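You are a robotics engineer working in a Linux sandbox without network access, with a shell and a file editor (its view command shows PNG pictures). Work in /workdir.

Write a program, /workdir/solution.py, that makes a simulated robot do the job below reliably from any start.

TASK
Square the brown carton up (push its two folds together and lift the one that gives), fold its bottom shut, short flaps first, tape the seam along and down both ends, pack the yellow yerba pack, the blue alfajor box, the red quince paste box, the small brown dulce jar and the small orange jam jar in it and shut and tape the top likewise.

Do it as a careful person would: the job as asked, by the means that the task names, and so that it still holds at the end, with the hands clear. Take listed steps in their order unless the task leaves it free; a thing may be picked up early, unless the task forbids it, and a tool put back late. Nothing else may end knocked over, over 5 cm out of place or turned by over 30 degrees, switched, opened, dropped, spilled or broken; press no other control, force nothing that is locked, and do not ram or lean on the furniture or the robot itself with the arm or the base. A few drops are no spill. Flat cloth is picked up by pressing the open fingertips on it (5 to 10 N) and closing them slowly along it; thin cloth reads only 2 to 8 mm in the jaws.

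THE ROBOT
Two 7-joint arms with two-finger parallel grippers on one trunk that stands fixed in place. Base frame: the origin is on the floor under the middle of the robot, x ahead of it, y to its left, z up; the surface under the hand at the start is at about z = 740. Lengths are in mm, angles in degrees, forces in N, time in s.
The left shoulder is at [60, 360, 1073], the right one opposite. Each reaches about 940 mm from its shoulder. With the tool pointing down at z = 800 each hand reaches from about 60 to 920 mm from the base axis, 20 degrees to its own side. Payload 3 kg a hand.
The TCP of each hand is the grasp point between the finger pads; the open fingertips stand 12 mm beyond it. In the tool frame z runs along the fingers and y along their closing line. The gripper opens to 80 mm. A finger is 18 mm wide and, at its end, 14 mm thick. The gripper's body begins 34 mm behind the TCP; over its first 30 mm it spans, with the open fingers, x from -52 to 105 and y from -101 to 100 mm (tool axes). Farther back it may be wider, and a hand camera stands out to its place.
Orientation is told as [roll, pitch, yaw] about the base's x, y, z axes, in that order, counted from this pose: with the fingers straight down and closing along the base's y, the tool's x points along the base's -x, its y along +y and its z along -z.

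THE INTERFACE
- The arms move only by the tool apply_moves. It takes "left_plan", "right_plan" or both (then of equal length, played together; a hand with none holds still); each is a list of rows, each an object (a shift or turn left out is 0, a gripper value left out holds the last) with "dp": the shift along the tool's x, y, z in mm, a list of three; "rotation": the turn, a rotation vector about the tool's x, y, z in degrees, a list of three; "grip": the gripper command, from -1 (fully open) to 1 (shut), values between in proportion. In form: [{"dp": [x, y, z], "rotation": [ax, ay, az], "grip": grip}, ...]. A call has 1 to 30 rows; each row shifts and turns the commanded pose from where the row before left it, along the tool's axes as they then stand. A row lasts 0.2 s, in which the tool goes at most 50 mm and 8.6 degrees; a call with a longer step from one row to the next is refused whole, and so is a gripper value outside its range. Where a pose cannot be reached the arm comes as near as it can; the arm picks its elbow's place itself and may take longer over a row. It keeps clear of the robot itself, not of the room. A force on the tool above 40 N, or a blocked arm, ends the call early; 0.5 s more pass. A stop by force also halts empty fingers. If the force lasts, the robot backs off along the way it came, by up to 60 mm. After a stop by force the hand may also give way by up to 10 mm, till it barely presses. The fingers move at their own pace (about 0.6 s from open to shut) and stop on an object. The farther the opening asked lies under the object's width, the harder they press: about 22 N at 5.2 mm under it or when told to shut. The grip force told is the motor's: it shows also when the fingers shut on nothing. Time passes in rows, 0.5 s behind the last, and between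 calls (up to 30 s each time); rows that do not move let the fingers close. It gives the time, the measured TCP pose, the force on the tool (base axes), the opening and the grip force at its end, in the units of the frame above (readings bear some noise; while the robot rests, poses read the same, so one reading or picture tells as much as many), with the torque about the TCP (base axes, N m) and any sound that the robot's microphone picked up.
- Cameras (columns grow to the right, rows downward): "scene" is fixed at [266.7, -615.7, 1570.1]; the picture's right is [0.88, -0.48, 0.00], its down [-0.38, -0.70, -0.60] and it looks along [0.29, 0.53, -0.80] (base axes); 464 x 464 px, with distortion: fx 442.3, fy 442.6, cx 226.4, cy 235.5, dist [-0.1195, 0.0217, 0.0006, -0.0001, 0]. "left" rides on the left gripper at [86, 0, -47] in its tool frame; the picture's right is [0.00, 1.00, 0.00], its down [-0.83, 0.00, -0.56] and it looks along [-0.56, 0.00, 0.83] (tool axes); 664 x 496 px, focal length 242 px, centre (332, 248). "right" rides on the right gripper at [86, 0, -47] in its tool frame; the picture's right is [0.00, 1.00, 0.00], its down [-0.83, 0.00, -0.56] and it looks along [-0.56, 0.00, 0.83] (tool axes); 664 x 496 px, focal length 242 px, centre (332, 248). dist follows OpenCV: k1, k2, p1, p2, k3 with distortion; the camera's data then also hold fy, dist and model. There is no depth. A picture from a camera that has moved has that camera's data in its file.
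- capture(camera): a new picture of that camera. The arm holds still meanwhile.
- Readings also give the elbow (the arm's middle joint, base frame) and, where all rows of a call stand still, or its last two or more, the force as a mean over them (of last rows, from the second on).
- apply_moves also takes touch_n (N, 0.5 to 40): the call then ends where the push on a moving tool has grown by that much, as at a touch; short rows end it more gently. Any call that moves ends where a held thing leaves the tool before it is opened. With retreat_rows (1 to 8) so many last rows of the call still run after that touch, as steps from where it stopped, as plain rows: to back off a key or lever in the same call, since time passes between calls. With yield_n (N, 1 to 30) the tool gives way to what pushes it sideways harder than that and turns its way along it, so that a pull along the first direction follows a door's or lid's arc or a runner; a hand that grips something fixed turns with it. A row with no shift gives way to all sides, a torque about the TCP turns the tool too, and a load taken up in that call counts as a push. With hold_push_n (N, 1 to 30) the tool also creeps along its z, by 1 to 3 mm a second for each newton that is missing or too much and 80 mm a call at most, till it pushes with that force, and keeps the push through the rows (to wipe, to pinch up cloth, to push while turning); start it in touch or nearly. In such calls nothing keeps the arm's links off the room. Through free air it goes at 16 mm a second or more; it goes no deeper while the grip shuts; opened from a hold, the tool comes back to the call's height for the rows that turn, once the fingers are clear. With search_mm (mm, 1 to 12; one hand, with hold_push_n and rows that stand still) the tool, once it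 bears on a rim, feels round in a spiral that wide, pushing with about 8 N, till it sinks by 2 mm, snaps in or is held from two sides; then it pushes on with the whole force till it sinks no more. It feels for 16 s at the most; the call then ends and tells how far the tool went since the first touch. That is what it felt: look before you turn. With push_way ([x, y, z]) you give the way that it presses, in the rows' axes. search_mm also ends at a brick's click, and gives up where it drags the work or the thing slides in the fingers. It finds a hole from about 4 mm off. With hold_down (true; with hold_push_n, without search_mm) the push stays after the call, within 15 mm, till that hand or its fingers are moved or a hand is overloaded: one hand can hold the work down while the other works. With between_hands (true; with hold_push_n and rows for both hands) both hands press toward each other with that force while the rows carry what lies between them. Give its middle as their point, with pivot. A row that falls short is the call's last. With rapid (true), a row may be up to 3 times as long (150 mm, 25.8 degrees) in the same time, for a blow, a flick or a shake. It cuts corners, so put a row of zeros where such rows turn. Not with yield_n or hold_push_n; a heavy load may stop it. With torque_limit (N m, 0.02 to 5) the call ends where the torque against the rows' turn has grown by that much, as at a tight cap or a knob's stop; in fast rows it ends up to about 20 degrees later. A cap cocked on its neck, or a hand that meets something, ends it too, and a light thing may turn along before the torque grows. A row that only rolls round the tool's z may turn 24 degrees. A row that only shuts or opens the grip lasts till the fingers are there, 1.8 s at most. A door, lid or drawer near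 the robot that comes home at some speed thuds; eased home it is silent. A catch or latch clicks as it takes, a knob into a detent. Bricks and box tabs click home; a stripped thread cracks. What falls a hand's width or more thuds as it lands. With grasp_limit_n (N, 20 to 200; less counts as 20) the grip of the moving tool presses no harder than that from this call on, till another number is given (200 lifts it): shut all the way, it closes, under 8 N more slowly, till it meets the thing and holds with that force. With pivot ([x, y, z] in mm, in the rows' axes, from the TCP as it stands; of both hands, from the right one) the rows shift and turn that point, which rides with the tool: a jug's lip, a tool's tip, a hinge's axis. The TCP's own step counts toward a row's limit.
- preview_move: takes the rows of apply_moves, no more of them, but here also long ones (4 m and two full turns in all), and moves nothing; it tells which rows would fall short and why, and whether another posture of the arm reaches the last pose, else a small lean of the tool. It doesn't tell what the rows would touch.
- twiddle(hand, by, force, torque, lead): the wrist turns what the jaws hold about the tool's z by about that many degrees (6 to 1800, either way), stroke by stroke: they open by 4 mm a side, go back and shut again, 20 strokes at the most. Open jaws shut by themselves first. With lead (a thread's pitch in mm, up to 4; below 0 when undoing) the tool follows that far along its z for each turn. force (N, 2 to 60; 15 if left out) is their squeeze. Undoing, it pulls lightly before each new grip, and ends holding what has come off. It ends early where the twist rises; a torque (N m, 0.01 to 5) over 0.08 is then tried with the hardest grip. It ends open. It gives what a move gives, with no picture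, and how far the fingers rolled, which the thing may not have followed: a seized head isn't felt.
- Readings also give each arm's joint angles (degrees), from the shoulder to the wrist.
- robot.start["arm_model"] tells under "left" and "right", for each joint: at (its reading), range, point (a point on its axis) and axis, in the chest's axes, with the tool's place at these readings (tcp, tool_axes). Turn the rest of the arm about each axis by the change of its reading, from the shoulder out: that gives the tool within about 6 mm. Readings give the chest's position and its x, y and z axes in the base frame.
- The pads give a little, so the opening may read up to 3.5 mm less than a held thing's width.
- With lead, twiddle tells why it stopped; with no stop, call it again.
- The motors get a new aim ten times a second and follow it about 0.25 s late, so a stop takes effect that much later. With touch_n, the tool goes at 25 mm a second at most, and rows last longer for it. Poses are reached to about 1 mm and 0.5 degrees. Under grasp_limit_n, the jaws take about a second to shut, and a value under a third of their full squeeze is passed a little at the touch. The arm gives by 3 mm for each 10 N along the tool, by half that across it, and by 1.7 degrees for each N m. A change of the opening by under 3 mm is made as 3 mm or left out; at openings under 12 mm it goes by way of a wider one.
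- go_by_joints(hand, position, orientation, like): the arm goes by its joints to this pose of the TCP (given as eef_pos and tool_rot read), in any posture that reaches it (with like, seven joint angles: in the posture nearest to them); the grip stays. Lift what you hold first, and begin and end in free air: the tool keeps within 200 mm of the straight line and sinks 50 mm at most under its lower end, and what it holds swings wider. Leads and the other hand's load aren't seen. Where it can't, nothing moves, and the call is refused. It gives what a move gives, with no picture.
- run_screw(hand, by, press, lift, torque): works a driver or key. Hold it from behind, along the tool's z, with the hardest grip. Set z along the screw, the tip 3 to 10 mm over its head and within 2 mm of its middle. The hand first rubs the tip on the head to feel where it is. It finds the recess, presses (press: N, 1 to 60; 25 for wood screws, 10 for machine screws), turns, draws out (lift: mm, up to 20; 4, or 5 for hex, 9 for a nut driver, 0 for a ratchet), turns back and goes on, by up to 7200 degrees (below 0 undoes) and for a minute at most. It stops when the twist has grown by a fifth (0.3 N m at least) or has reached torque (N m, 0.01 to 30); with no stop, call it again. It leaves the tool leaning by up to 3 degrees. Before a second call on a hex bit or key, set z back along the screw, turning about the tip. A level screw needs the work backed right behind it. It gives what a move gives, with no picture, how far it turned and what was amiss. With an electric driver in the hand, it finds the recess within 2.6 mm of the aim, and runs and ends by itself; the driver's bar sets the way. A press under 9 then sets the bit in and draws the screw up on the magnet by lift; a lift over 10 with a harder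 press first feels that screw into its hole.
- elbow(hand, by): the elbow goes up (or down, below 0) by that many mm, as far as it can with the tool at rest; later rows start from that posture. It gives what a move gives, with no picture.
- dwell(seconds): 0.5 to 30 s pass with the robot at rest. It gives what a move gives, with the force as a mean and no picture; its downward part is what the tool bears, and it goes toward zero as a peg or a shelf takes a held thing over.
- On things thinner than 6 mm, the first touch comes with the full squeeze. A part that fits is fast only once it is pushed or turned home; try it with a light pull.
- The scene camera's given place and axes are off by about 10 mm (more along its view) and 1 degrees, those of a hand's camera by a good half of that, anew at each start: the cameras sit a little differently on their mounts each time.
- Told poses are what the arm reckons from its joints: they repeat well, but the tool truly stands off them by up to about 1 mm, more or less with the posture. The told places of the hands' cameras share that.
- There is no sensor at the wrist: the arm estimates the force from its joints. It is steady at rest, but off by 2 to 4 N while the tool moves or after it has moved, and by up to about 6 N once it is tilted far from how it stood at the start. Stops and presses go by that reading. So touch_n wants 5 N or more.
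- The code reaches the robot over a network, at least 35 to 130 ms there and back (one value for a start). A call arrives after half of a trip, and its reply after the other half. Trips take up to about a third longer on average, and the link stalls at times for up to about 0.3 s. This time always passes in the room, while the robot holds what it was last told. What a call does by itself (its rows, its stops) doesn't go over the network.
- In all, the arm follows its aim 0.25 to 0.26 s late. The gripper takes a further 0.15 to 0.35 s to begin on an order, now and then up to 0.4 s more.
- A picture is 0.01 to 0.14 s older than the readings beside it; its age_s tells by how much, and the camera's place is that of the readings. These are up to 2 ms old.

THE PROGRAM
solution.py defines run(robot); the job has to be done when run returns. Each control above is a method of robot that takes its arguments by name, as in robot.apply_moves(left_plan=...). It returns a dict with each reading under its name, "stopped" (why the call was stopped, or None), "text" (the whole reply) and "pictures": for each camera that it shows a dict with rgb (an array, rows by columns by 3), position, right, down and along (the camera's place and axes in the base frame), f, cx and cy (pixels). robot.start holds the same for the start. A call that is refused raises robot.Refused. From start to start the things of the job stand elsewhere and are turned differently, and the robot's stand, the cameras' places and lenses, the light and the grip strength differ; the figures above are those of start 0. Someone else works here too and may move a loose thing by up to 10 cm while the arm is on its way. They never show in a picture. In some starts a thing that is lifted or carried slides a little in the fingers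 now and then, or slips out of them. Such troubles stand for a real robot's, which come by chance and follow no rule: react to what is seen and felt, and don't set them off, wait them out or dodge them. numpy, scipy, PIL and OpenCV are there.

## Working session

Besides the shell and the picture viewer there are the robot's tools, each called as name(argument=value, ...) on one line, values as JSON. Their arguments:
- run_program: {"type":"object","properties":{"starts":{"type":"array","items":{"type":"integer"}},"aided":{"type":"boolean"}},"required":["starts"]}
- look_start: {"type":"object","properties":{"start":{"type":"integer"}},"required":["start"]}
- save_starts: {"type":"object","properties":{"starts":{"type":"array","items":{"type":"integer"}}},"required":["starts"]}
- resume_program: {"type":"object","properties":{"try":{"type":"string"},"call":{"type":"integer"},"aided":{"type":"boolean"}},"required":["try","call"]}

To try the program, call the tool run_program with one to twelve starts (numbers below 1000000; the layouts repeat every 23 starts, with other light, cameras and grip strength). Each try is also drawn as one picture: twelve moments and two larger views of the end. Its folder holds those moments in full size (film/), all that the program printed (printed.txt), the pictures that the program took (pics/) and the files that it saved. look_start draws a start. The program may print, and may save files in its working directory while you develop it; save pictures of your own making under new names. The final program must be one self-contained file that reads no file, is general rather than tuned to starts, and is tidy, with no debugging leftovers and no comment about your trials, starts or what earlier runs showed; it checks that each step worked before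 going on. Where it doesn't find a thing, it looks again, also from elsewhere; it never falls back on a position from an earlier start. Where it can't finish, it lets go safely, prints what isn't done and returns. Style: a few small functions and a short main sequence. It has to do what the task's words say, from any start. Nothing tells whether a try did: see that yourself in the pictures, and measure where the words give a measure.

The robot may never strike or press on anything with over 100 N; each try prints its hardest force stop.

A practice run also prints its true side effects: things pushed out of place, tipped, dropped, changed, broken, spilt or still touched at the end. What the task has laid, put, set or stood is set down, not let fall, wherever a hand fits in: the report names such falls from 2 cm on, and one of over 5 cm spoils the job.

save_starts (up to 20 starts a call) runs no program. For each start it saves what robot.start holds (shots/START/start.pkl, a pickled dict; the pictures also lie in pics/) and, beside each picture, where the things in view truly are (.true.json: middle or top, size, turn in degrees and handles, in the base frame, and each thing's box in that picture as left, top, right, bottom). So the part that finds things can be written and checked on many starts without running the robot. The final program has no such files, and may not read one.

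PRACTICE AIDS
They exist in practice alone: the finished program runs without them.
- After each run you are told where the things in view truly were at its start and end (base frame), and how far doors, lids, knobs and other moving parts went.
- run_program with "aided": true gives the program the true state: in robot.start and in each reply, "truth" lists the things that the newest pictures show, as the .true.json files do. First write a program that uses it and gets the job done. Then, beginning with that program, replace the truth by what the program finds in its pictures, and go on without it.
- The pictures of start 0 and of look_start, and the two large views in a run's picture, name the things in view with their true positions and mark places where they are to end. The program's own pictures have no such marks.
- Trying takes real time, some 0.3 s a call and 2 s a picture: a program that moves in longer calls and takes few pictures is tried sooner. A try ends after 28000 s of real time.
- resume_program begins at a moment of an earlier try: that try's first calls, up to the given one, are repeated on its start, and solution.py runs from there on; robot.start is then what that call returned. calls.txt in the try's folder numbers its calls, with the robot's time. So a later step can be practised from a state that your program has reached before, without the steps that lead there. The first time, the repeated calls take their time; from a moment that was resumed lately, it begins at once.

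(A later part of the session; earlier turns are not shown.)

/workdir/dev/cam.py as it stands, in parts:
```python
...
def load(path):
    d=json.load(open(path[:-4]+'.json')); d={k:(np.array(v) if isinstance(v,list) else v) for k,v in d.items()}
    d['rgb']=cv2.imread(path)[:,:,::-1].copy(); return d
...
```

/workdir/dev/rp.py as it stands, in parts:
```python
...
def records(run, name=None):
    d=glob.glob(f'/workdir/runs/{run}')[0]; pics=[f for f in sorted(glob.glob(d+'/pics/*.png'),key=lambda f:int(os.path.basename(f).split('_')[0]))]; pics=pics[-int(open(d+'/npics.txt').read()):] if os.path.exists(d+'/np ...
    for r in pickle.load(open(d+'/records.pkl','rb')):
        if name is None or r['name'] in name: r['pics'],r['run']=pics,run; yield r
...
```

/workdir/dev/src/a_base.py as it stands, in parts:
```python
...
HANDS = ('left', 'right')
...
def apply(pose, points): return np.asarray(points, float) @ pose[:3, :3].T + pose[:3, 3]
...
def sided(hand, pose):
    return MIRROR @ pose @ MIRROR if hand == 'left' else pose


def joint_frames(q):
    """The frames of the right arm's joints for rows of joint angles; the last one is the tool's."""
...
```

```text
truly, at the start (base frame, mm): brown carton middle [669.0, -41.0, 742.0], turned -96.0 degrees; yellow yerba pack middle [826.0, 294.0, 775.0], turned 8.0 degrees; brown carton inside top [625.0, -37.0, 823.0], turned -96.0 degrees; blue alfajor box middle [813.0, 385.0, 771.0], turned 8.0 degrees; red quince paste box middle [846.0, 160.0, 767.0], turned 8.0 degrees; small brown dulce jar middle [786.0, 212.0, 779.0], turned 8.0 degrees; small orange jam jar middle [888.0, 227.0, 779.0], turned 8.0 degrees; brown carton back bottom flap middle [563.0, -191.0, 751.0], turned to 0.0 degrees (shut 90.0,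 open 0.0); brown carton front bottom flap middle [578.0, -32.0, 742.0], turned to 0.0 degrees (shut 90.0, open 0.0); brown carton back wall middle [654.0, -200.0, 751.0], turned to 178.0 degrees (shut 90.0, open 0.0); brown carton left bottom flap middle [586.0, 7.0, 748.0], turned to 0.0 degrees (shut 90.0, open 0.0); brown carton left wall middle [673.0, -1.0, 748.0], turned to 2.0 degrees (shut 90.0, open 0.0); brown carton back top flap middle [745.0, -209.0, 751.0], turned to 0.0 degrees (shut 90.0, open 0.0); brown carton front top flap middle [760.0, -50.0, 742.0], turned to 0.0 degrees (shut 90.0, open 0.0); brown carton left top flap middle [760.0, -9.0, 748.0], turned to 0.0 degrees (shut 90.0, open 0.0); green parts tray middle [828.0, 281.0, 746.0], turned 8.0 degrees
truly, at the end (base frame, mm): brown carton middle [564.0, -29.0, 871.0], turned -179.0 degrees; yellow yerba pack middle [826.0, 294.0, 775.0], turned 8.0 degrees; brown carton inside top [566.0, -111.0, 916.0], turned -179.0 degrees; blue alfajor box middle [813.0, 385.0, 771.0], turned 8.0 degrees; red quince paste box middle [846.0, 160.0, 767.0], turned 8.0 degrees; small brown dulce jar middle [786.0, 212.0, 779.0], turned 8.0 degrees; small orange jam jar middle [888.0, 227.0, 779.0], turned 8.0 degrees; brown carton back bottom flap middle [566.0, -152.0, 922.0], turned to 90.2 degrees (shut 90.0, open 0.0); brown carton back wall middle [567.0, -193.0, 871.0], turned to 90.6 degrees (shut 90.0, open 0.0); brown carton right bottom flap middle [484.0, -114.0, 918.0], turned to 89.9 degrees (shut 90.0, open 0.0); brown carton left bottom flap middle [646.0, -109.0, 918.0], turned to 89.9 degrees (shut 90.0, open 0.0); brown carton front bottom flap middle [565.0, -70.0, 922.0], turned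 to 90.2 degrees (shut 90.0, open 0.0); brown carton left wall middle [687.0, -108.0, 871.0], turned to 89.4 degrees (shut 90.0, open 0.0); brown carton right wall middle [444.0, -114.0, 871.0], turned to 89.4 degrees (shut 90.0, open 0.0); brown carton back top flap middle [567.0, -192.0, 780.0], turned to 0.9 degrees (shut 90.0, open 0.0); brown carton front top flap middle [564.0, -30.0, 780.0], turned to 0.7 degrees (shut 90.0, open 0.0)
truly, parts that move: brown carton back bottom flap turns from 90 (shut) to 0 (open) degrees: 0 at the start, 0 to 90.2 on the way, 90.2 at the end; brown carton front bottom flap turns from 90 (shut) to 0 (open) degrees: 0 at the start, -0.3 to 90.3 on the way, 90.2 at the end; brown carton back wall turns from 90 (shut) to 0 (open) degrees: 178 at the start, 45.7 to 178 on the way, 90.6 at the end; brown carton left bottom flap turns from 90 (shut) to 0 (open) degrees: 0 at the start, 0 to 161.9 on the way, 89.9 at the end; brown carton left wall turns from 90 (shut) to 0 (open) degrees: 2 at the start, 2 to 134.3 on the way, 89.4 at the end; brown carton back top flap turns from 90 (shut) to 0 (open) degrees: 0 at the start, -0.5 to 1 on the way, 0.9 at the end; brown carton front top flap turns from 90 (shut) to 0 (open) degrees: 0 at the start, 0 to 2.2 on the way, 0.7 at the end; brown carton left top flap turns from 90 (shut) to 0 (open) degrees: 0 at the start, 0 to 0 on the way, 0 at the end
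Trying to set it straight: the carton has not followed the hands.
Trying to set it straight: the carton has not followed the hands.
Trying to set it straight: the carton has not followed the hands.
Trying to set it straight: the carton has not followed the hands.
failed at set it straight 404 Trouble('gave up')

start 22: the program ran to its end; ended at 727 s after 493 calls; force stops 0; side effects: none; picture: runs/076_start22/film.png
truly, at the start (base frame, mm): yellow yerba pack middle [772.0, 74.0, 775.0], turned -99.0 degrees; brown carton inside top [537.0, -256.0, 823.0], turned -84.0 degrees; blue alfajor box middle [862.0, 59.0, 771.0], turned -99.0 degrees; red quince paste box middle [638.0, 97.0, 767.0], turned -99.0 degrees; small brown dulce jar middle [706.0, 138.0, 779.0], turned -99.0 degrees; small orange jam jar middle [689.0, 35.0, 779.0], turned -99.0 degrees; brown carton back bottom flap middle [506.0, -420.0, 751.0], turned to 0.0 degrees (shut 90.0, open 0.0); alfajor middle [470.0, 828.0, 889.0], turned 0.0 degrees; dessert plate middle [440.0, 828.0, 875.0], turned 0.0 degrees; brown carton back wall middle [597.0, -410.0, 751.0], turned to 178.0 degrees (shut 90.0, open 0.0); brown carton front bottom flap middle [490.0, -260.0, 742.0], turned to 0.0 degrees (shut 90.0, open 0.0); brown carton left bottom flap middle [490.0, -220.0, 748.0], turned to 0.0 degrees (shut 90.0, open 0.0); brown carton left wall middle [577.0, -211.0, 748.0], turned to 2.0 degrees (shut 90.0, open 0.0); brown carton back top flap middle [688.0, -401.0, 751.0], turned to 0.0 degrees (shut 90.0, open 0.0); brown carton front top flap middle [672.0, -242.0, 742.0], turned to 0.0 degrees (shut 90.0, open 0.0); brown carton left top flap middle [664.0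, -202.0, 748.0], turned to 0.0 degrees (shut 90.0, open 0.0)
truly, at the end (base frame, mm): brown carton middle [525.0, -121.0, 792.0], turned 28.0 degrees; yellow yerba pack middle [487.0, -223.0, 777.0], turned 123.0 degrees; brown carton inside top [564.0, -193.0, 748.0], turned 28.0 degrees; blue alfajor box middle [871.0, 61.0, 771.0], turned -100.0 degrees; red quince paste box middle [639.0, 96.0, 767.0], turned -99.0 degrees; small brown dulce jar middle [707.0, 138.0, 779.0], turned -99.0 degrees; small orange jam jar middle [690.0, 35.0, 779.0], turned -99.0 degrees; green parts tray middle [760.0, 76.0, 746.0], turned -99.0 degrees; brown carton left top flap middle [457.0, -251.0, 880.0], turned to -0.0 degrees (shut 90.0, open 0.0); brown carton back top flap middle [613.0, -283.0, 878.0], turned to -30.9 degrees (shut 90.0, open 0.0); brown carton right wall middle [671.0, -135.0, 792.0], turned to 89.8 degrees (shut 90.0, open 0.0); brown carton right top flap middle [672.0, -135.0, 880.0], turned to -0.7 degrees (shut 90.0, open 0.0); brown carton left wall middle [457.0, -251.0, 792.0], turned to 89.8 degrees (shut 90.0, open 0.0); brown carton right bottom flap middle [636.0, -154.0, 746.0], turned to 89.9 degrees (shut 90.0, open 0.0); brown carton back wall middle [603.0, -265.0, 792.0], turned to 90.2 degrees (shut 90.0, open 0.0); brown carton front top flap middle [515.0, -103.0, 878.0], turned to -30.4 degrees (shut 90.0, open 0.0)
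truly, parts that move: brown carton back bottom flap turns from 90 (shut) to 0 (open) degrees: 0 at the start, 0 to 90.2 on the way, 90.1 at the end; brown carton back wall turns from 90 (shut) to 0 (open) degrees: 178 at the start, 45.7 to 178 on the way, 90.2 at the end; brown carton front bottom flap turns from 90 (shut) to 0 (open) degrees: 0 at the start, 0 to 90.3 on the way, 90.2 at the end; brown carton left bottom flap turns from 90 (shut) to 0 (open) degrees: 0 at the start, 0 to 163.4 on the way, 89.9 at the end; brown carton left wall turns from 90 (shut) to 0 (open) degrees: 2 at the start, 2 to 134.3 on the way, 89.8 at the end; brown carton back top flap turns from 90 (shut) to 0 (open) degrees: 0 at the start, -66 to 0.9 on the way, -30.9 at the end; brown carton front top flap turns from 90 (shut) to 0 (open) degrees: 0 at the start, -64.9 to 1.6 on the way, -30.4 at the end; brown carton left top flap turns from 90 (shut) to 0 (open) degrees: 0 at the start, 0 to 0 on the way, -0 at the end
Trying to pack the alfajor box: the fingers have missed the alfajor box.
Letting go: stopped in row 3 (left hand): the held thing left the tool; the commanded pose is now the measured one.
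Trying to pack the alfajor box: the fingers have missed the alfajor box.
Letting go: stopped in row 3 (left hand): the held thing left the tool; the commanded pose is now the measured one.
Trying to pack the alfajor box: the fingers have missed the alfajor box.
Trying to pack the alfajor box: the fingers have missed the alfajor box.
Letting go: stopped in row 3 (left hand): the held thing left the tool; the commanded pose is now the measured one.
failed at pack the alfajor box 490 Trouble('gave up')

start 10: the program ran to its end; ended at 644 s after 450 calls; force stops 0; side effects: none; picture: runs/076_start10/film.png
truly, at the start (base frame, mm): brown carton middle [499.0, -237.0, 742.0], turned -63.0 degrees; yellow yerba pack middle [655.0, 80.0, 775.0], turned 169.0 degrees; brown carton inside top [460.0, -257.0, 823.0], turned -63.0 degrees; blue alfajor box middle [637.0, -10.0, 771.0], turned 169.0 degrees; red quince paste box middle [680.0, 213.0, 767.0], turned 169.0 degrees; small brown dulce jar middle [720.0, 144.0, 779.0], turned 169.0 degrees; small orange jam jar middle [618.0, 164.0, 779.0], turned 169.0 degrees; brown carton left wall middle [481.0, -201.0, 748.0], turned to 2.0 degrees (shut 90.0, open 0.0); green parts tray middle [657.0, 93.0, 746.0], turned 169.0 degrees; brown carton left bottom flap middle [403.0, -241.0, 748.0], turned to 0.0 degrees (shut 90.0, open 0.0); brown carton front bottom flap middle [418.0, -278.0, 742.0], turned to 0.0 degrees (shut 90.0, open 0.0); brown carton left top flap middle [559.0, -161.0, 748.0], turned to 0.0 degrees (shut 90.0, open 0.0); brown carton front top flap middle [581.0, -195.0, 742.0], turned to 0.0 degrees (shut 90.0, open 0.0); brown carton back wall middle [572.0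, -379.0, 751.0], turned to 178.0 degrees (shut 90.0, open 0.0); brown carton back bottom flap middle [491.0, -421.0, 751.0], turned to 0.0 degrees (shut 90.0, open 0.0); brown carton back top flap middle [653.0, -337.0, 751.0], turned to 0.0 degrees (shut 90.0, open 0.0)
truly, at the end (base frame, mm): brown carton middle [516.0, -134.0, 871.0], turned -168.0 degrees; yellow yerba pack middle [655.0, 80.0, 775.0], turned 169.0 degrees; brown carton inside top [533.0, -214.0, 916.0], turned -168.0 degrees; blue alfajor box middle [637.0, -10.0, 771.0], turned 169.0 degrees; red quince paste box middle [680.0, 213.0, 767.0], turned 169.0 degrees; small brown dulce jar middle [720.0, 144.0, 779.0], turned 169.0 degrees; small orange jam jar middle [618.0, 164.0, 779.0], turned 169.0 degrees; brown carton front bottom flap middle [524.0, -173.0, 922.0], turned to 90.2 degrees (shut 90.0, open 0.0); brown carton left bottom flap middle [612.0, -197.0, 918.0], turned to 89.9 degrees (shut 90.0, open 0.0); brown carton right bottom flap middle [453.0, -231.0, 918.0], turned to 89.9 degrees (shut 90.0, open 0.0); brown carton back bottom flap middle [541.0, -254.0, 922.0], turned to 90.2 degrees (shut 90.0, open 0.0); brown carton left wall middle [652.0, -188.0, 871.0], turned to 89.8 degrees (shut 90.0, open 0.0); brown carton back wall middle [550.0, -294.0, 871.0], turned to 90.2 degrees (shut 90.0, open 0.0); brown carton right wall middle [414.0, -239.0, 871.0], turned to 89.8 degrees (shut 90.0, open 0.0); brown carton front top flap middle [516.0, -134.0, 780.0], turned to 0.6 degrees (shut 90.0, open 0.0); brown carton left top flap middle [652.0, -188.0, 784.0], turned to 0.0 degrees (shut 90.0, open 0.0)
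truly, parts that move: brown carton left wall turns from 90 (shut) to 0 (open) degrees: 2 at the start, 2 to 134.1 on the way, 89.8 at the end; brown carton left bottom flap turns from 90 (shut) to 0 (open) degrees: 0 at the start, 0 to 161.4 on the way, 89.9 at the end; brown carton front bottom flap turns from 90 (shut) to 0 (open) degrees: 0 at the start, -0.1 to 90.3 on the way, 90.2 at the end; brown carton left top flap turns from 90 (shut) to 0 (open) degrees: 0 at the start, 0 to 0 on the way, 0 at the end; brown carton front top flap turns from 90 (shut) to 0 (open) degrees: 0 at the start, 0 to 1.3 on the way, 0.6 at the end; brown carton back wall turns from 90 (shut) to 0 (open) degrees: 178 at the start, 45.9 to 178 on the way, 90.2 at the end; brown carton back bottom flap turns from 90 (shut) to 0 (open) degrees: 0 at the start, 0 to 90.2 on the way, 90.2 at the end; brown carton back top flap turns from 90 (shut) to 0 (open) degrees: 0 at the start, -0.3 to 1.1 on the way, 1 at the end
Trying to set it straight: the carton has not followed the hands.
Trying to set it straight: the carton has not followed the hands.
Trying to set it straight: the carton has not followed the hands.
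Trying to set it straight: the carton has not followed the hands.
failed at set it straight 447 Trouble('gave up')
```

```bash
cd /workdir/runs; for s in 3 21 10 17; do echo "== $s"; awk '/^STEP 7 /,/^(DONE 7 |FAILED)/' 076_start$s/log.txt | grep -v '^  ' | head -14 | cut -c1-170; done; echo; grep -h '^DONE' 076_start{9,15,19,20,17,14}/log.txt | awk '{a[$2]=a[$2]" "$4} END{for(k=0;k<18;k++)print k":"a[k]}' | paste - - -
```

```text
== 3
STEP 7 set it straight 289
SITE [ 595. -255.   -8.]
R [0.7]
F 311 carton [ 555. -250.   -9.] [85. 81. 85. 85.] [0.84] err [0.3 0.2] 0.7 Bb90 Bf90 Bl90 Br90 Tb1 Tf1 Tl0 Tr-0 w89
RETRY 311 the carton has not followed the hands
F 324 carton [ 555. -250.   -9.] [88. 84. 85. 85.] [0.85] err [0.1 0.1] 0.7 Bb90 Bf90 Bl90 Br90 Tb1 Tf1 Tl0 Tr-0 w89
SITE [ 595. -255.   -8.]
R [0.72]
F 344 carton [ 555. -249.   -9.] [86. 81. 85. 85.] [0.84] err [0.5 0. ] 0.8 Bb90 Bf90 Bl90 Br90 Tb1 Tf1 Tl0 Tr-0 w89
RETRY 344 the carton has not followed the hands
F 357 carton [ 556. -249.   -9.] [86. 85. 85. 85.] [0.88] err [ 0.3 -0.3] 0.8 Bb90 Bf90 Bl90 Br90 Tb1 Tf1 Tl0 Tr-0 w89
SITE [ 595. -255.   -8.]
R [0.7]
F 377 carton [ 555. -249.   -9.] [85. 81. 85. 85.] [0.85] err [0.6 0. ] 1.0 Bb90 Bf90 Bl90 Br90 Tb1 Tf1 Tl0 Tr-0 w89
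== 21
STEP 7 set it straight 270
SITE [ 643. -109.    1.]
R [0.67]
F 292 carton [ 564. -110.    2.] [87. 85. 84. 85.] [0.9] err [-0.4 -0.5] -0.6 Bb90 Bf90 Bl90 Br90 Tb1 Tf1 Tl0 Tr-0 w89
RETRY 292 the carton has not followed the hands
F 305 carton [ 564. -111.    1.] [87. 87. 85. 86.] [0.89] err [-0.5 -0.2] -0.1 Bb90 Bf90 Bl90 Br90 Tb1 Tf1 Tl0 Tr-0 w89
SITE [ 643. -109.    1.]
R [0.72]
F 327 carton [ 564. -111.    1.] [89. 84. 84. 85.] [0.89] err [-0.7  0.2] -0.2 Bb90 Bf90 Bl90 Br90 Tb1 Tf1 Tl0 Tr-0 w89
RETRY 327 the carton has not followed the hands
F 340 carton [ 564. -111.    1.] [88. 87. 85. 85.] [0.89] err [-0.6  0.1] 0.1 Bb90 Bf90 Bl90 Br90 Tb1 Tf1 Tl0 Tr-0 w89
SITE [ 643. -109.    1.]
R [0.68]
F 362 carton [ 565. -110.    1.] [88. 83. 85. 85.] [0.89] err [-0.5 -0.1] -0.4 Bb90 Bf90 Bl90 Br90 Tb1 Tf1 Tl0 Tr-0 w89
== 10
STEP 7 set it straight 306
SITE [ 492. -222.   12.]
R [0.71]
F 329 carton [ 533. -213.   12.] [88. 88. 81. 81.] [0.77] err [-0.5 -0.9] -0.5 Bb90 Bf90 Bl90 Br90 Tb1 Tf1 Tl0 Tr-0 w90
RETRY 329 the carton has not followed the hands
F 342 carton [ 533. -213.   13.] [87. 87. 78. 79.] [0.76] err [-0.8 -0.8] -0.7 Bb90 Bf90 Bl90 Br90 Tb1 Tf1 Tl0 Tr-0 w90
SITE [ 492. -222.   12.]
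R [0.66]
F 366 carton [ 533. -214.   13.] [87. 87. 69. 84.] [0.63] err [-0.5 -0.4] -0.7 Bb90 Bf90 Bl90 Br90 Tb1 Tf1 Tl0 Tr-0 w90
RETRY 366 the carton has not followed the hands
F 379 carton [ 533. -213.   13.] [87. 87. 78. 84.] [0.81] err [-0.5 -1. ] -0.6 Bb90 Bf90 Bl90 Br90 Tb1 Tf1 Tl0 Tr-0 w90
SITE [ 492. -222.   12.]
R [0.68]
F 403 carton [ 533. -213.   13.] [88. 87. 69. 84.] [0.73] err [-0.8 -0.9] -0.6 Bb90 Bf90 Bl90 Br90 Tb1 Tf1 Tl0 Tr-0 w90
== 17
STEP 7 set it straight 329
SITE [ 446. -221.   18.]
R [0.68]
F 356 carton [ 487. -208.   18.] [88. 88. 85. 84.] [0.82] err [0.1 0. ] 0.4 Bb90 Bf90 Bl90 Br90 Tb1 Tf1 Tl0 Tr-0 w90
RETRY 356 the carton has not followed the hands
F 370 carton [ 487. -208.   18.] [87. 87. 82. 85.] [0.85] err [0.5 0.3] 0.4 Bb90 Bf90 Bl90 Br90 Tb1 Tf1 Tl0 Tr-0 w90
SITE [ 488. -258.   15.]
R [0.71]
F 394 carton [ 490. -258.   15.] [88. 87. 83. 84.] [0.88] err [ 0.3 -0.3] 0.3 Bb90 Bf90 Bl90 Br90 Tb1 Tf1 Tl0 Tr-0 w90
DONE 7 fmax 13

0: 4 2 3 3 5 3	1: 20 18 15 14 22 19	2: 21 15 16 16 19 15
3: 6 5 9 6 6 7	4: 4 2 3 2 3 3	5: 9 9 9 10 9 10
6: 18 14 15 17 15 13	7: 12 12 12 11 13 13	8: 16 14 14 13 17 10
9: 5 3 3 3 2 2	10: 9 5 7 9 8 7	11: 7 5 6 3 4 5
12: 4 4 6 4 3 3	13: 6 5 5 5 3 3	14: 6 4 4 3 4 3
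15: 4 4 5 4 4 5	16: 9 10 9 9 10 10	17: 20 17 16 20
```

```bash
cd /workdir/runs; awk '/^STEP 7 /,/^(DONE 7 |FAILED)/' 076_start21/log.txt | sed -n '2,26p' | cut -c1-150; awk '/^STEP 8 /,/^(DONE 8 |FAILED)/' 076_start19/log.txt | grep -a ' lr ' | cut -c1-150; grep -n "^ *28[0-9] " 076_start21/calls.txt | cut -c1-250 | head; ls 076_start21 076_start21/film
```

```text
SITE [ 643. -109.    1.]
  271 apply [14,26,11,86,11,68,-90] [-10,-16,2,138,19,55,-88] lr [1,0,0] [-1,1,0] 69.7 69.9 
  272 go_by left [0,1,-1] [-1,1,0] 69.7 69.9 
  273 go_by left [1,1,-1] [-1,1,0] 69.7 69.9 
  274 go_by right [0,1,-2] [-1,1,1] 69.7 69.9 
  275 go_by right [1,1,-1] [1,1,-1] 69.7 69.9 
  276 apply [21,10,18,121,39,24,-64] [-6,15,4,105,32,77,-124] lr [0,1,-1] [1,1,-1] 69.7 69.9 
R [0.67]
  279 apply [19,25,24,121,53,10,-83] [-5,26,5,109,34,63,-131] lr [1,1,0] [-1,-1,-1] 69.7 69.9 
  280 apply [21,26,22,118,50,10,-79] [-4,25,6,111,35,62,-130] lr [1,2,-1] [0,0,0] 69.7 69.9 
  281 apply [22,27,21,117,49,10,-78] [-4,24,6,111,35,62,-130] lr [-2,9,-1] [3,-6,-1] 69.7 69.9 
  282 apply [23,25,20,118,48,12,-76] [-4,23,6,111,35,63,-129] lr [-2,9,-2] [3,-8,-2] 69.7 69.9 
  283 apply [11,31,19,106,40,33,-94] [0,22,8,116,45,48,-116] lr [1,8,-1] [0,-6,-1] 69.7 69.9 
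  284 apply [11,32,20,106,40,32,-94] [2,23,6,116,46,48,-117] lr [0,9,0] [0,-6,0] 69.7 69.9 
  285 apply [9,31,20,108,41,32,-97] [0,22,6,116,46,49,-119] lr [2,1,-2] [1,2,0] 69.7 69.9 
  286 apply [8,19,19,106,36,45,-87] [-1,11,5,113,40,61,-108] lr [1,1,-2] [-1,0,-1] 69.7 69.9 
  287 apply [8,18,19,106,36,45,-87] [-1,11,5,113,40,61,-109] lr [1,2,-2] [0,0,0] 79.8 80.1 
  288 go_by left [0,0,-1] [-1,0,-1] 79.8 80.1 
  289 go_by right [1,0,-1] [-1,0,1] 79.8 80.1 
  290 apply [13,30,5,78,13,73,-96] [8,-9,-8,132,16,53,-79] lr [0,0,-1] [-1,0,1] 79.8 80.1 
F 292 carton [ 564. -110.    2.] [87. 85. 84. 85.] [0.9] err [-0.4 -0.5] -0.6 Bb90 Bf90 Bl90 Br90 Tb1 Tf1 Tl0 Tr-0 w89
RETRY 292 the carton has not followed the hands
  293 dwell  [0,0,-1] [-1,0,1] 79.8 80.1 
  294 apply [13,30,5,78,13,73,-96] l [0,0,-1] [-1,0,1] 79.8 80.1 
  295 apply [13,30,5,75,13,76,-96] l [-1,1,-1] [-1,0,1] 79.8 80.1 
  290 apply [12,19,16,96,11,64,-88] [-4,-24,-5,146,16,56,-88] lr [-1,-1,-1] [0,-1,1] 50.2 50.2 
  297 apply [10,12,27,130,128,44,-154] [-17,25,4,111,57,98,-142] lr [-4,-3,1] [2,-2,2] 50.2 50.2 
  300 apply [12,31,23,126,131,51,-170] [-17,40,5,108,56,91,-151] lr [-4,-2,0] [2,1,2] 50.2 50.2 
  301 apply [14,33,23,124,132,49,-170] [-16,39,5,110,57,90,-151] lr [-3,-2,0] [2,-1,1] 50.2 50.2 
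  302 apply [14,33,23,122,132,48,-170] [-16,38,6,110,57,89,-151] lr [-7,7,1] [6,-10,0] 50.2 50.2 
  303 apply [13,22,25,126,131,44,-161] [-17,29,6,113,58,93,-146] lr [-8,7,0] [4,-10,0] 50.2 50.2 
  304 apply [-3,38,38,124,134,56,-70] [-10,40,-2,107,69,103,-41] lr [-7,8,1] [3,-12,2] 50.2 50.2 
  305 apply [-10,53,48,117,127,35,-8] [-2,45,-9,107,64,94,23] lr [-7,7,-1] [4,-11,1] 50.2 50.2 
  306 apply [-10,54,47,116,127,36,-8] [-3,46,-9,106,64,94,23] lr [-6,7,6] [6,-12,2] 50.2 50.2 
  307 apply [-13,53,48,120,126,36,-9] [-4,47,-9,104,63,96,23] lr [-4,-3,-1] [2,-2,2] 50.2 50.2 
  308 apply [-23,36,62,126,128,31,4] [-4,31,-10,110,61,100,32] lr [-5,-3,-1] [2,-1,0] 50.2 50.2 
  309 apply [-23,36,62,126,128,31,4] [-4,31,-10,110,61,100,32] lr [-6,-3,0] [1,-1,-1] 80.2 80.2 
  319 apply [24,17,2,99,16,64,-91] [-3,-26,-7,148,14,56,-88] lr [0,0,2] [-1,-1,0] 80.2 80.2 
280:280 455.3 s apply_moves
281:281 456.7 s apply_moves
282:282 457.7 s apply_moves
283:283 461.1 s apply_moves
284:284 462.4 s apply_moves
285:285 464.0 s apply_moves
286:286 465.4 s apply_moves
287:287 466.6 s apply_moves
288:288 468.1 s go_by_joints
289:289 469.6 s go_by_joints
076_start21:
calls.txt
film
film.png
log.txt
npics.txt
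pics
printed.txt
records.pkl
solution.py
state0.pkl
state1.pkl
state2.pkl
state3.pkl
state4.pkl
state5.pkl
state6.pkl
state7.pkl

076_start21/film:
00_0s.png
01_21s.png
02_44s.png
03_86s.png
04_113s.png
05_153s.png
06_192s.png
07_238s.png
08_326s.png
09_428s.png
10_531s.png
11_609s.png
```

```bash
cd /workdir/dev; python3 - <<'E'
from mock import *
for l,r in (([22,27,21,117,49,10,-78],[-4,24,6,111,35,62,-130]),([23,25,20,118,48,12,-76],[-4,23,6,111,35,63,-129]),([11,31,19,106,40,33,-94],[0,22,8,116,45,48,-116])):
    P=[sided(h,joint_frames(np.array([q],float))[0,-1]) for h,q in zip(HANDS,(l,r))]
    print([apply(p,(0,0,12)) for p in P],[p[:3,2] for p in P],[p[:3,0] for p in P])
E
grep -a -E '^(F|SITE)' ../runs/076_start21/log.txt | sed -n '12,30p' | cut -c1-120
```

```text
[array([576.8, -75.6, 901.4]), array([ 631. , -250.7,  904.2])] [array([ 0.2, -0.5, -0.8]), array([-0.2,  0.5, -0.8])] [array([-0.3,  0.8, -0.6]), array([ 0.3, -0.8, -0.6])]
[array([568.8, -77.2, 911.1]), array([ 630.1, -249.2,  914.2])] [array([ 0.2, -0.5, -0.8]), array([-0.2,  0.5, -0.8])] [array([-0.3,  0.8, -0.6]), array([ 0.3, -0.8, -0.6])]
[array([648. , -10.4, 907.9]), array([ 645.3, -200.7,  904.4])] [array([ 0. , -0.6, -0.8]), array([-0. ,  0.6, -0.8])] [array([-0. ,  0.8, -0.6]), array([ 0. , -0.8, -0.6])]
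F 80 carton [630. -49. -17.] [2.] [0.84] err [-0.6 -0.6] -0.2 Bb0 Bf0 Bl0 Br-0 Tb0 Tf0 Tl0 Tr-0 w2
SITE [630. -49. -17.]
F 106 carton [ 611. -111.  -16.] [78.] [0.84] err [-0.2 -0.3] 0.2 Bb0 Bf0 Bl0 Br-0 Tb0 Tf0 Tl0 Tr-0 w78
SITE [ 633. -112.   96.]
F 140 carton [ 632. -113.   95.] [-1. -0.  1.  1.] [0.84] err [0.2 1.2] 0.2 Bb0 Bf0 Bl0 Br-0 Tb-0 Tf0 Tl0 Tr-0 w91
F 167 carton [ 632. -113.   95.] [-1. -0. 98. 91.] [0.85] err [0.4 1.1] -0.0 Bb0 Bf0 Bl85 Br85 Tb0 Tf1 Tl0 Tr-0 w89
SITE [ 600. -166.   20.]
F 184 carton [ 601. -166.   20.] [-0. -1. 96. 87.] [0.75] err [-1.8  0.5] 0.0 Bb0 Bf-0 Bl85 Br85 Tb1 Tf0 Tl0 Tr-0 w88
F 203 carton [ 598. -166.   20.] [43. 43. 88. 91.] [0.83] err [-0.5  1.4] 0.4 Bb43 Bf43 Bl87 Br87 Tb-0 Tf2 Tl0 Tr-0 w89
F 210 tape gun [ 713. -453.  -21.]  [0.92] err [ 1.6 -0.2] 0.0 
F 270 carton [ 599. -167.   20.] [88. 89. 86. 86.] [0.9] err [-1.1  0.4] 0.1 Bb90 Bf90 Bl90 Br90 Tb1 Tf1 Tl0 Tr-0 w89
SITE [ 643. -109.    1.]
F 292 carton [ 564. -110.    2.] [87. 85. 84. 85.] [0.9] err [-0.4 -0.5] -0.6 Bb90 Bf90 Bl90 Br90 Tb1 Tf1 Tl0 Tr-0 w89
F 305 carton [ 564. -111.    1.] [87. 87. 85. 86.] [0.89] err [-0.5 -0.2] -0.1 Bb90 Bf90 Bl90 Br90 Tb1 Tf1 Tl0 Tr-0 w89
SITE [ 643. -109.    1.]
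F 327 carton [ 564. -111.    1.] [89. 84. 84. 85.] [0.89] err [-0.7  0.2] -0.2 Bb90 Bf90 Bl90 Br90 Tb1 Tf1 Tl0 Tr-0 w89
F 340 carton [ 564. -111.    1.] [88. 87. 85. 85.] [0.89] err [-0.6  0.1] 0.1 Bb90 Bf90 Bl90 Br90 Tb1 Tf1 Tl0 Tr-0 w89
SITE [ 643. -109.    1.]
F 362 carton [ 565. -110.    1.] [88. 83. 85. 85.] [0.89] err [-0.5 -0.1] -0.4 Bb90 Bf90 Bl90 Br90 Tb1 Tf1 Tl0 Tr-0 w89
```

```bash
cd /workdir/runs; echo 17; awk '/^STEP 17 /,/^(DONE 17 |FAILED)/' 076_start17/log.txt | grep -a -B16 -A3 -m1 RETRY | cut -c1-150; echo 14;  awk '/^STEP 17 /,/^(DONE 17 |FAILED)/' 076_start14/log.txt | grep -a -B22 -A4 -m1 RETRY | cut -c1-210; grep -a '^F.*gun' 076_start14/log.txt | cut -c1-150
```

```text
17
  704 apply [-72,-57,119,99,57,61,75] l [3,2,16] [1,0,0] 79.9 22.0 
  705 apply [-9,25,25,105,46,99,46] r [3,2,15] [2,0,3] 79.9 22.0  heard: rip
  706 apply [-24,-40,85,139,50,57,76] l [0,-1,0] [2,-1,4] 79.9 22.0 
  707 apply [-27,-3,11,148,39,105,-28] r [0,0,-2] [2,0,4] 79.9 22.1  heard: rip, rip, rip, rip
  708 apply [-30,-1,8,150,36,105,-40] r [0,-1,-1] [1,0,1] 79.9 22.1  heard: rip
  709 apply [-82,-49,120,107,52,57,64] l [0,-1,-1] [1,0,1] 79.9 22.1 
  710 apply [-83,-51,121,106,53,56,63] l [-1,1,15] [2,0,1] 79.9 22.1 
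  711 apply [-33,6,4,151,30,102,-55] r [-2,1,15] [2,-1,-4] 79.9 22.0 
  712 apply [-31,12,6,150,32,97,-54] r [-2,1,15] [-3,-4,-3] 79.9 24.3  heard: rip, snap, rip
  713 apply [-26,4,9,148,37,99,-28] r [-1,1,14] [-3,-2,-5] 79.9 24.7  heard: snap
  714 apply [-29,-11,4,150,31,112,-24] r [-1,1,14] [2,-2,-5] 79.9 22.7 
  715 apply [-64,-39,106,119,46,58,67] l [2,0,-1] [1,-2,-5] 79.9 22.7 
G 716 [ 0.2 -1.   0.3] [-0.2  2.2 -2.4] grip 25.8
  717 go_by right [1,0,-1] [0,-1,-3] 79.9 22.0 
  718 go_by right [1,0,-1] [0,1,-3] 79.9 22.0 
  719 go_by right [0,0,-1] [-1,-1,-3] 79.9 22.0 
RETRY 722 the right arm finds no free way
  723 dwell  [0,0,-1] [-1,-1,-3] 79.9 22.0 
  724 apply [-64,-39,106,119,46,58,67] l [0,0,-1] [-1,-1,-3] 79.9 22.0 
  725 apply [-63,-37,104,119,43,59,68] l [0,1,-1] [-1,-1,-3] 79.9 22.0 
14
STEP 17 tape the top 568
  569 apply [-15,-18,1,140,18,57,-94] r [-2,0,-2] [3,0,1] 80.0 55.0 
  570 go_by right [-2,0,-2] [1,1,0] 80.0 55.0 
  571 go_by right [-1,0,-1] [2,0,0] 80.0 55.0 
  572 apply [-35,13,2,129,0,37,-53] r [-2,0,-1] [2,0,-1] 80.0 55.0 
F 573 tape gun [ 550. -624.   20.]  [0.95] err [-0.1 -0.1] -0.8 
  574 apply [-52,33,20,131,32,9,-87] r [0,1,-1] [0,1,1] 80.0 55.0 
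  575 apply [-52,33,19,131,32,9,-87] r [-1,1,-1] [1,0,0] 80.0 21.8 
  576 apply [-51,12,17,135,28,25,-79] r [-1,1,-1] [1,0,-3] 80.0 22.1 
  577 apply [24,26,4,86,14,67,-88] l [-1,1,-1] [2,0,-3] 80.0 22.1 
  578 go_by left [0,0,-2] [1,0,-4] 80.0 22.1 
  579 go_by left [-2,1,-2] [1,1,-3] 80.0 22.1 
  580 go_by left [-1,0,-1] [2,1,-3] 80.0 22.1 
  581 go_by left [0,1,-1] [2,0,-4] 80.0 22.1 
  582 go_by left [0,1,-1] [2,0,-4] 80.0 22.1 
  583 go_by right [0,1,-1] [-2,0,-3] 80.0 22.1 
  584 go_by right [-1,0,-1] [1,0,-4] 80.0 22.1 
  585 go_by right [0,0,-1] [2,1,-4] 80.0 22.1 
  586 go_by right [-2,0,0] [4,2,1] 80.0 0.0 stopped (right hand): the held thing left the tool; the commanded pose is now the measured one heard: thud
RETRY 586 stopped (right hand): the held thing left the tool; the commanded pose is now the measured one
  587 dwell  [-1,0,-2] [3,0,2] 80.0 0.0 
  588 apply [55,46,-1,69,1,65,83] l [-1,0,-2] [3,0,2] 80.0 0.0 
  589 apply [55,45,-1,68,1,67,83] l [-1,0,-1] [3,0,2] 80.0 0.0 
  590 apply [-38,38,27,79,47,86,34] r [-1,0,-2] [3,0,2] 80.0 34.9 
F 51 tape gun [ 551. -624.   20.]  [0.96] err [-0.8 -0.3] -0.7 age4 
F 208 tape gun [ 550. -625.   20.]  [0.97] err [ 0.  -0.2] -0.5 
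F 573 tape gun [ 550. -624.   20.]  [0.95] err [-0.1 -0.1] -0.8 
F 673 tape gun [ 550. -624.   20.]  [0.0, 0.3, 0.0, 0.29, 0.0, 0.0, 0.0, 0.0] err [502.4  11.4] -28.8 age73 
F 756 tape gun [ 550. -624.   20.]  [0.0, 0.25, 0.0, 0.32, 0.0, 0.17, 0.0, 0.0] err [502.4  11.4] -28.8 age156 
F 839 tape gun [ 550. -624.   20.]  [0.0, 0.26, 0.0, 0.33, 0.0, 0.17, 0.02, 0.0] err [502.4  11.4] -28.8 age239 
```

View /workdir/runs/076_start14/film.png

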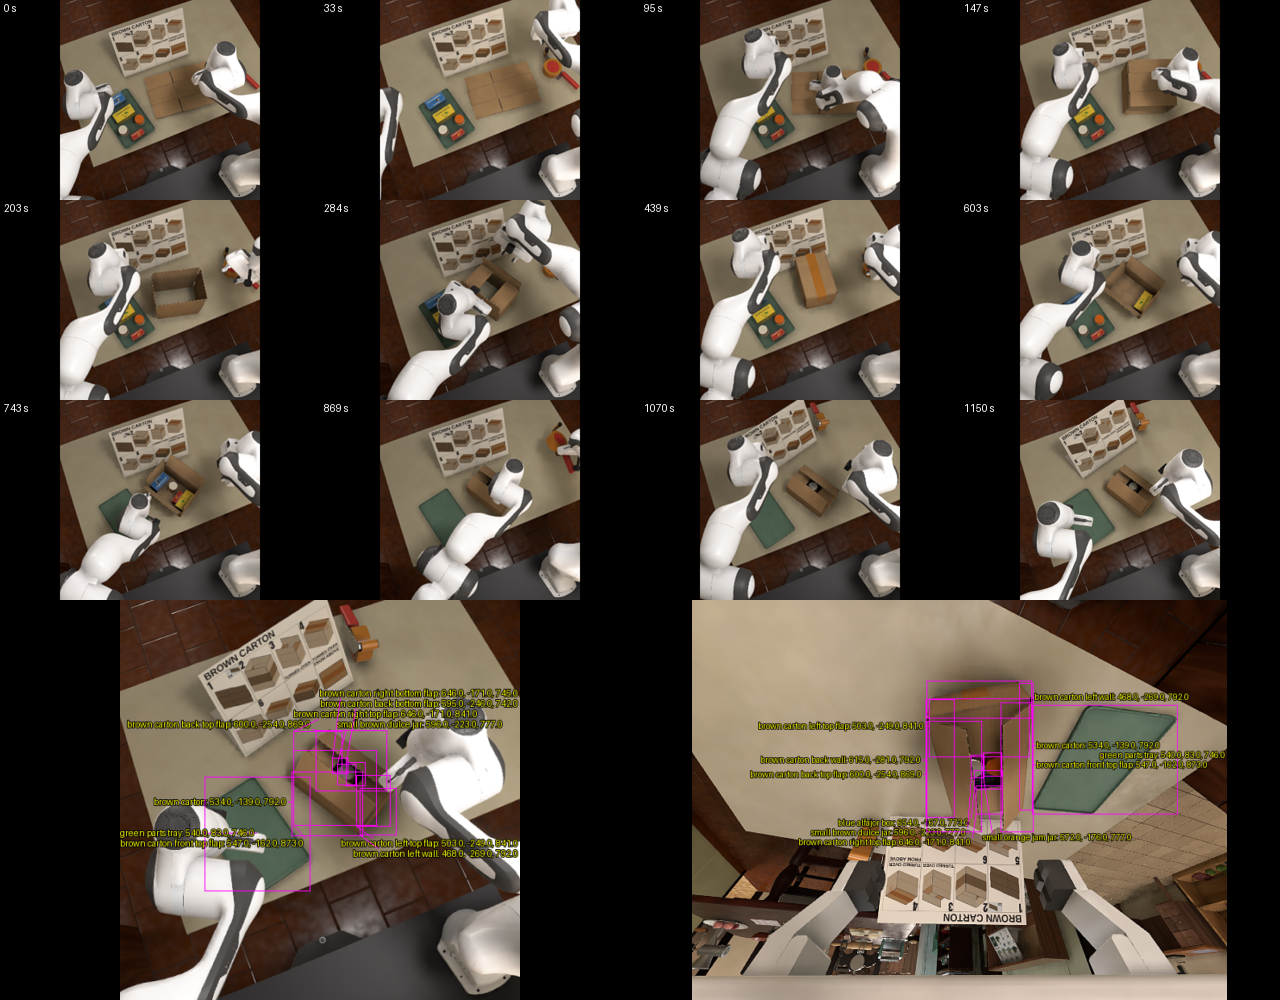

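```bash
cd /workdir/runs; for f in $(grep -la "left the tool" 0[67]*/log.txt); do echo $f; grep -a -B3 -A0 -m1 "left the tool" $f | cut -c1-110; grep -a -A30 -m1 "left the tool" $f | grep -a -m1 '^F.*\(gun\|box\|jar\|pack\)' | cut -c1-120; done 2>/dev/null | head -70; python3 - <<'E'
import pickle
R=pickle.load(open('/workdir/runs/076_start14/records.pkl','rb'))
print(R[-1]['truth']['red tape gun'], R[-1]['truth']['carton leaflet'])
E
```

```text
068_start3/log.txt
F 462 dulce jar [644. 131.  97.]  [1.0] err [-1.1  1.1] 0.0 
  463 apply l [0,2,2] [0,2,-1] 68.9 80.1 
  464 apply l [0,2,2] [0,2,-1] 49.7 80.1 
  465 apply l [-1,1,-1] [0,2,0] 43.0 80.1 stopped in row 5 (left hand): the held thing left the tool; the comm
072_start13/log.txt
F 367 yerba pack [751. 157.  59.]  [1.0] err [ 1.  -0.3] -0.3 
  368 apply l [-2,2,3] [-1,2,1] 72.9 80.0 
  369 apply l [-2,2,3] [-1,2,1] 53.8 80.0 
  370 apply l [-1,-1,0] [-2,2,1] 41.0 80.0 stopped in row 6 (left hand): the held thing left the tool; the com
074_start0/log.txt
  673 go_by right [0,-1,0] [-2,0,-3] 80.0 23.8 
  674 go_by right [-1,-1,0] [1,1,-3] 80.0 23.8 
  675 apply [63,12,-78,152,63,13,-62] r [-1,-1,0] [1,1,-3] 80.0 23.8 
  676 apply [36,30,-49,143,103,20,-92] r [0,-2,-1] [0,2,1] 80.0 0.0 stopped in row 6 (right hand): the held th
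F 703 tape gun [ 503. -533.  -28.]  [0.89] err [-0.4 -1.6] -0.2 
074_start1/log.txt
F 648 tape gun [ 693. -588.    9.]  [0.89] err [-2.1 -0.6] 0.0 
  649 apply [-19,41,-2,111,42,15,-69] r [0,0,-1] [2,-1,3] 79.8 54.7 
  650 apply [-19,41,-2,111,42,15,-69] r [0,0,-1] [1,-1,2] 79.8 22.0 
  651 apply [-13,28,-10,115,36,25,-61] r [0,0,-2] [2,-2,0] 79.8 0.0 stopped in row 6 (right hand): the held th
F 673 tape gun [ 683. -603.   24.]  [0.87] err [-2.   0.7] -0.6 
074_start14/log.txt
F 265 tape gun [ 550. -627.   20.]  [0.97] err [0.5 0.4] 0.1 
  266 apply [-31,31,0,127,57,17,-105] r [-1,0,0] [0,0,3] 79.7 55.0 
  267 apply [-31,31,1,127,57,17,-105] r [-1,0,0] [0,1,3] 79.7 22.1 
  268 apply [-27,19,-5,132,46,24,-94] r [-1,1,-1] [0,1,0] 79.7 0.0 stopped in row 5 (right hand): the held thi
F 289 tape gun [ 552. -635.   22.]  [0.95] err [0.7 0.7] -0.1 
076_start14/log.txt
  583 go_by right [0,1,-1] [-2,0,-3] 80.0 22.1 
  584 go_by right [-1,0,-1] [1,0,-4] 80.0 22.1 
  585 go_by right [0,0,-1] [2,1,-4] 80.0 22.1 
  586 go_by right [-2,0,0] [4,2,1] 80.0 0.0 stopped (right hand): the held thing left the tool; the commanded 
076_start22/log.txt
RETRY 412 the fingers have missed the alfajor box
  413 dwell  [0,-1,6] [1,1,0] 59.5 80.0 
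  414 apply [16,73,8,51,4,30,91] l [0,-1,3] [1,1,0] 61.1 80.0 
  415 apply [15,69,8,58,4,28,91] l [-1,-2,1] [1,1,0] 59.5 80.0 stopped in row 3 (left hand): the held thing le
F 434 alfajor box [ 865.   58. -100.]  [0.69] err [-0.3 -1.6] -0.2 
{'name': 'red tape gun', 'centre': [1019.0, -443.0, 788.0], 'size': [307.0, 125.0, 58.0], 'yaw': 171.0, 'tilt': 90, 'foot_top_z': [673.0, 904.0], 'handles': [[1111.0, -458.0, 769.0]]} {'name': 'carton leaflet', 'centre': [925.0, -153.0, 873.0], 'size': [420.0, 193.0, 265.0], 'yaw': -74.0, 'tilt': 0, 'foot_top_z': [740.0, 1005.0]}
```

```bash
cd /workdir/runs; echo 16; grep -a -E '^(F|SITE|RETRY|R )' 076_start16/log.txt | sed -n '12,24p' | cut -c1-130; echo 18; grep -a -E '^(F|SITE|RETRY|R )' 076_start18/log.txt | tail -12 | cut -c1-150; echo 22; awk '/^STEP 12 /,/^(DONE 12 |FAILED)/' 076_start22/log.txt | head -24 | cut -c1-170; python3 - <<'E'
import pickle
R=pickle.load(open('/workdir/runs/076_start22/records.pkl','rb'))
print(R[-1]['truth']['carton leaflet'],R[-1]['things']['leaflet'][0][:2,3])
E
```

```text
16
R [0.78]
F 79 carton [ 526. -286.    6.] [2.] [0.97] err [-0.4  1.8] 0.2 Bb0 Bf0 Bl0 Br-0 Tb0 Tf0 Tl0 w2
SITE [ 526. -286.    6.]
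R [0.82]
F 104 carton [ 532. -352.    6.] [78.] [0.92] err [1.4 1.7] 0.0 Bb0 Bf0 Bl0 Br-0 Tb0 Tf0 Tl0 Tr-0 w78
SITE [ 594. -258.   72.]
R [0.95]
F 139 carton [ 591. -260.   71.] [ 1.  1.  6. -7.] [0.87] err [1.9 0.7] -0.3 Bb0 Bf0 Bl0 Br-0 Tb-0 Tf0 Tl0 Tr-0 w91
R [0.76]
F 163 carton [ 591. -261.   72.] [  1.   1. 180.  90.] [0.9] err [2.1 0.7] -0.8 Bb0 Bf0 Bl84 Br86 Tb-0 Tf1 Tl0 Tr-0 w90
SITE [ 557. -237.   27.]
R [0.77]
F 179 carton [ 557. -239.   26.] [  0.  -2. 160.  82.] [0.73] err [0.3 1.1] 0.6 Bb0 Bf-0 Bl84 Br86 Tb-0 Tf0 Tl0 Tr-0 w88
18
R [0.64]
F 199 carton [ 497. -253.   99.] [-0. -0. 14. 89.] [0.76] err [-0.4 -0.9] 0.3 Bb0 Bf0 Bl91 Br91 Tb1 Tf1 Tl0 Tr-0 w89
RETRY 199 a short bottom flap has not stayed down
F 212 carton [ 497. -253.   99.] [-0. -1. 14. 93.] [0.78] err [-0.4 -1.2] 0.2 Bb0 Bf0 Bl91 Br91 Tb1 Tf1 Tl0 Tr-0 w89
R [0.65]
F 235 carton [ 496. -253.   99.] [ 0. -1. 13. 97.] [0.78] err [-0.8 -1.2] -0.5 Bb0 Bf0 Bl94 Br94 Tb1 Tf1 Tl0 Tr-0 w89
RETRY 235 a short bottom flap has not stayed down
F 248 carton [ 496. -254.   99.] [  0.  -1.  13. 105.] [0.77] err [-0.6 -1.2] -0.4 Bb0 Bf0 Bl94 Br94 Tb1 Tf1 Tl0 Tr-0 w89
R [0.65]
F 271 carton [ 496. -254.  100.] [-0. -1. 10. 90.] [0.78] err [-0.4 -1. ] -0.2 Bb0 Bf0 Bl96 Br96 Tb1 Tf1 Tl0 Tr-0 w89
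RETRY 271 a short bottom flap has not stayed down
FAILED 
22
STEP 12 pack the alfajor box 398
  399 apply [7,43,51,88,-36,49,-177] l [1,-1,3] [2,1,-1] 69.8 80.0 
  400 go_by left [-1,-2,2] [2,1,0] 69.8 80.0 
  401 go_by left [0,-1,1] [2,1,-1] 69.8 80.0 
  402 go_by left [-1,-2,2] [2,1,0] 69.8 80.0 
  403 go_by left [-1,-2,0] [2,0,-1] 69.8 80.0 
  404 go_by left [-1,-3,1] [2,1,-1] 69.8 80.0 
  405 go_by left [-1,0,1] [1,1,-1] 69.8 80.0 
  406 go_by left [-1,-1,3] [1,1,-1] 69.8 80.0 
  407 go_by left [-3,-1,2] [1,1,-1] 69.8 80.0 
  408 go_by left [-1,-1,1] [1,1,0] 69.8 80.0 
  409 apply [13,56,9,74,4,25,91] l [-2,-1,1] [1,1,0] 69.8 80.0 
F 410 alfajor box [ 863.   58. -100.]  [0.76] err [-0.4 -1.3] 0.5 
  411 apply [16,74,8,51,4,30,92] l [-1,-1,3] [1,1,0] 69.8 80.0 
  412 apply [16,73,8,51,4,30,92] l [0,-1,6] [1,1,0] 59.5 80.0 
RETRY 412 the fingers have missed the alfajor box
  413 dwell  [0,-1,6] [1,1,0] 59.5 80.0 
  414 apply [16,73,8,51,4,30,91] l [0,-1,3] [1,1,0] 61.1 80.0 
  415 apply [15,69,8,58,4,28,91] l [-1,-2,1] [1,1,0] 59.5 80.0 stopped in row 3 (left hand): the held thing left the tool; the commanded pose is now the measured one
TROUBLE ['stopped in row 3 (left hand): the held thing left the tool; the commanded pose is now the measured one'] [15. 69.  8. 58.  4. 28. 91.] [-13. -19.   2. 142.  19.
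  416 apply [15,69,8,58,4,28,91] [-13,-19,2,142,19,56,-91] lr [-1,-2,2] [1,1,0] 80.0 80.0 
  417 go_by left [-1,0,2] [1,1,0] 80.0 80.0 
  418 go_by left [-1,-1,2] [1,0,0] 80.0 80.0 
  419 go_by left [0,-1,4] [1,0,1] 80.0 80.0 
{'name': 'carton leaflet', 'centre': [920.0, -321.0, 873.0], 'size': [420.0, 193.0, 265.0], 'yaw': -81.0, 'tilt': 0, 'foot_top_z': [740.0, 1005.0]} [ 827.79903948 -339.33987727]
```

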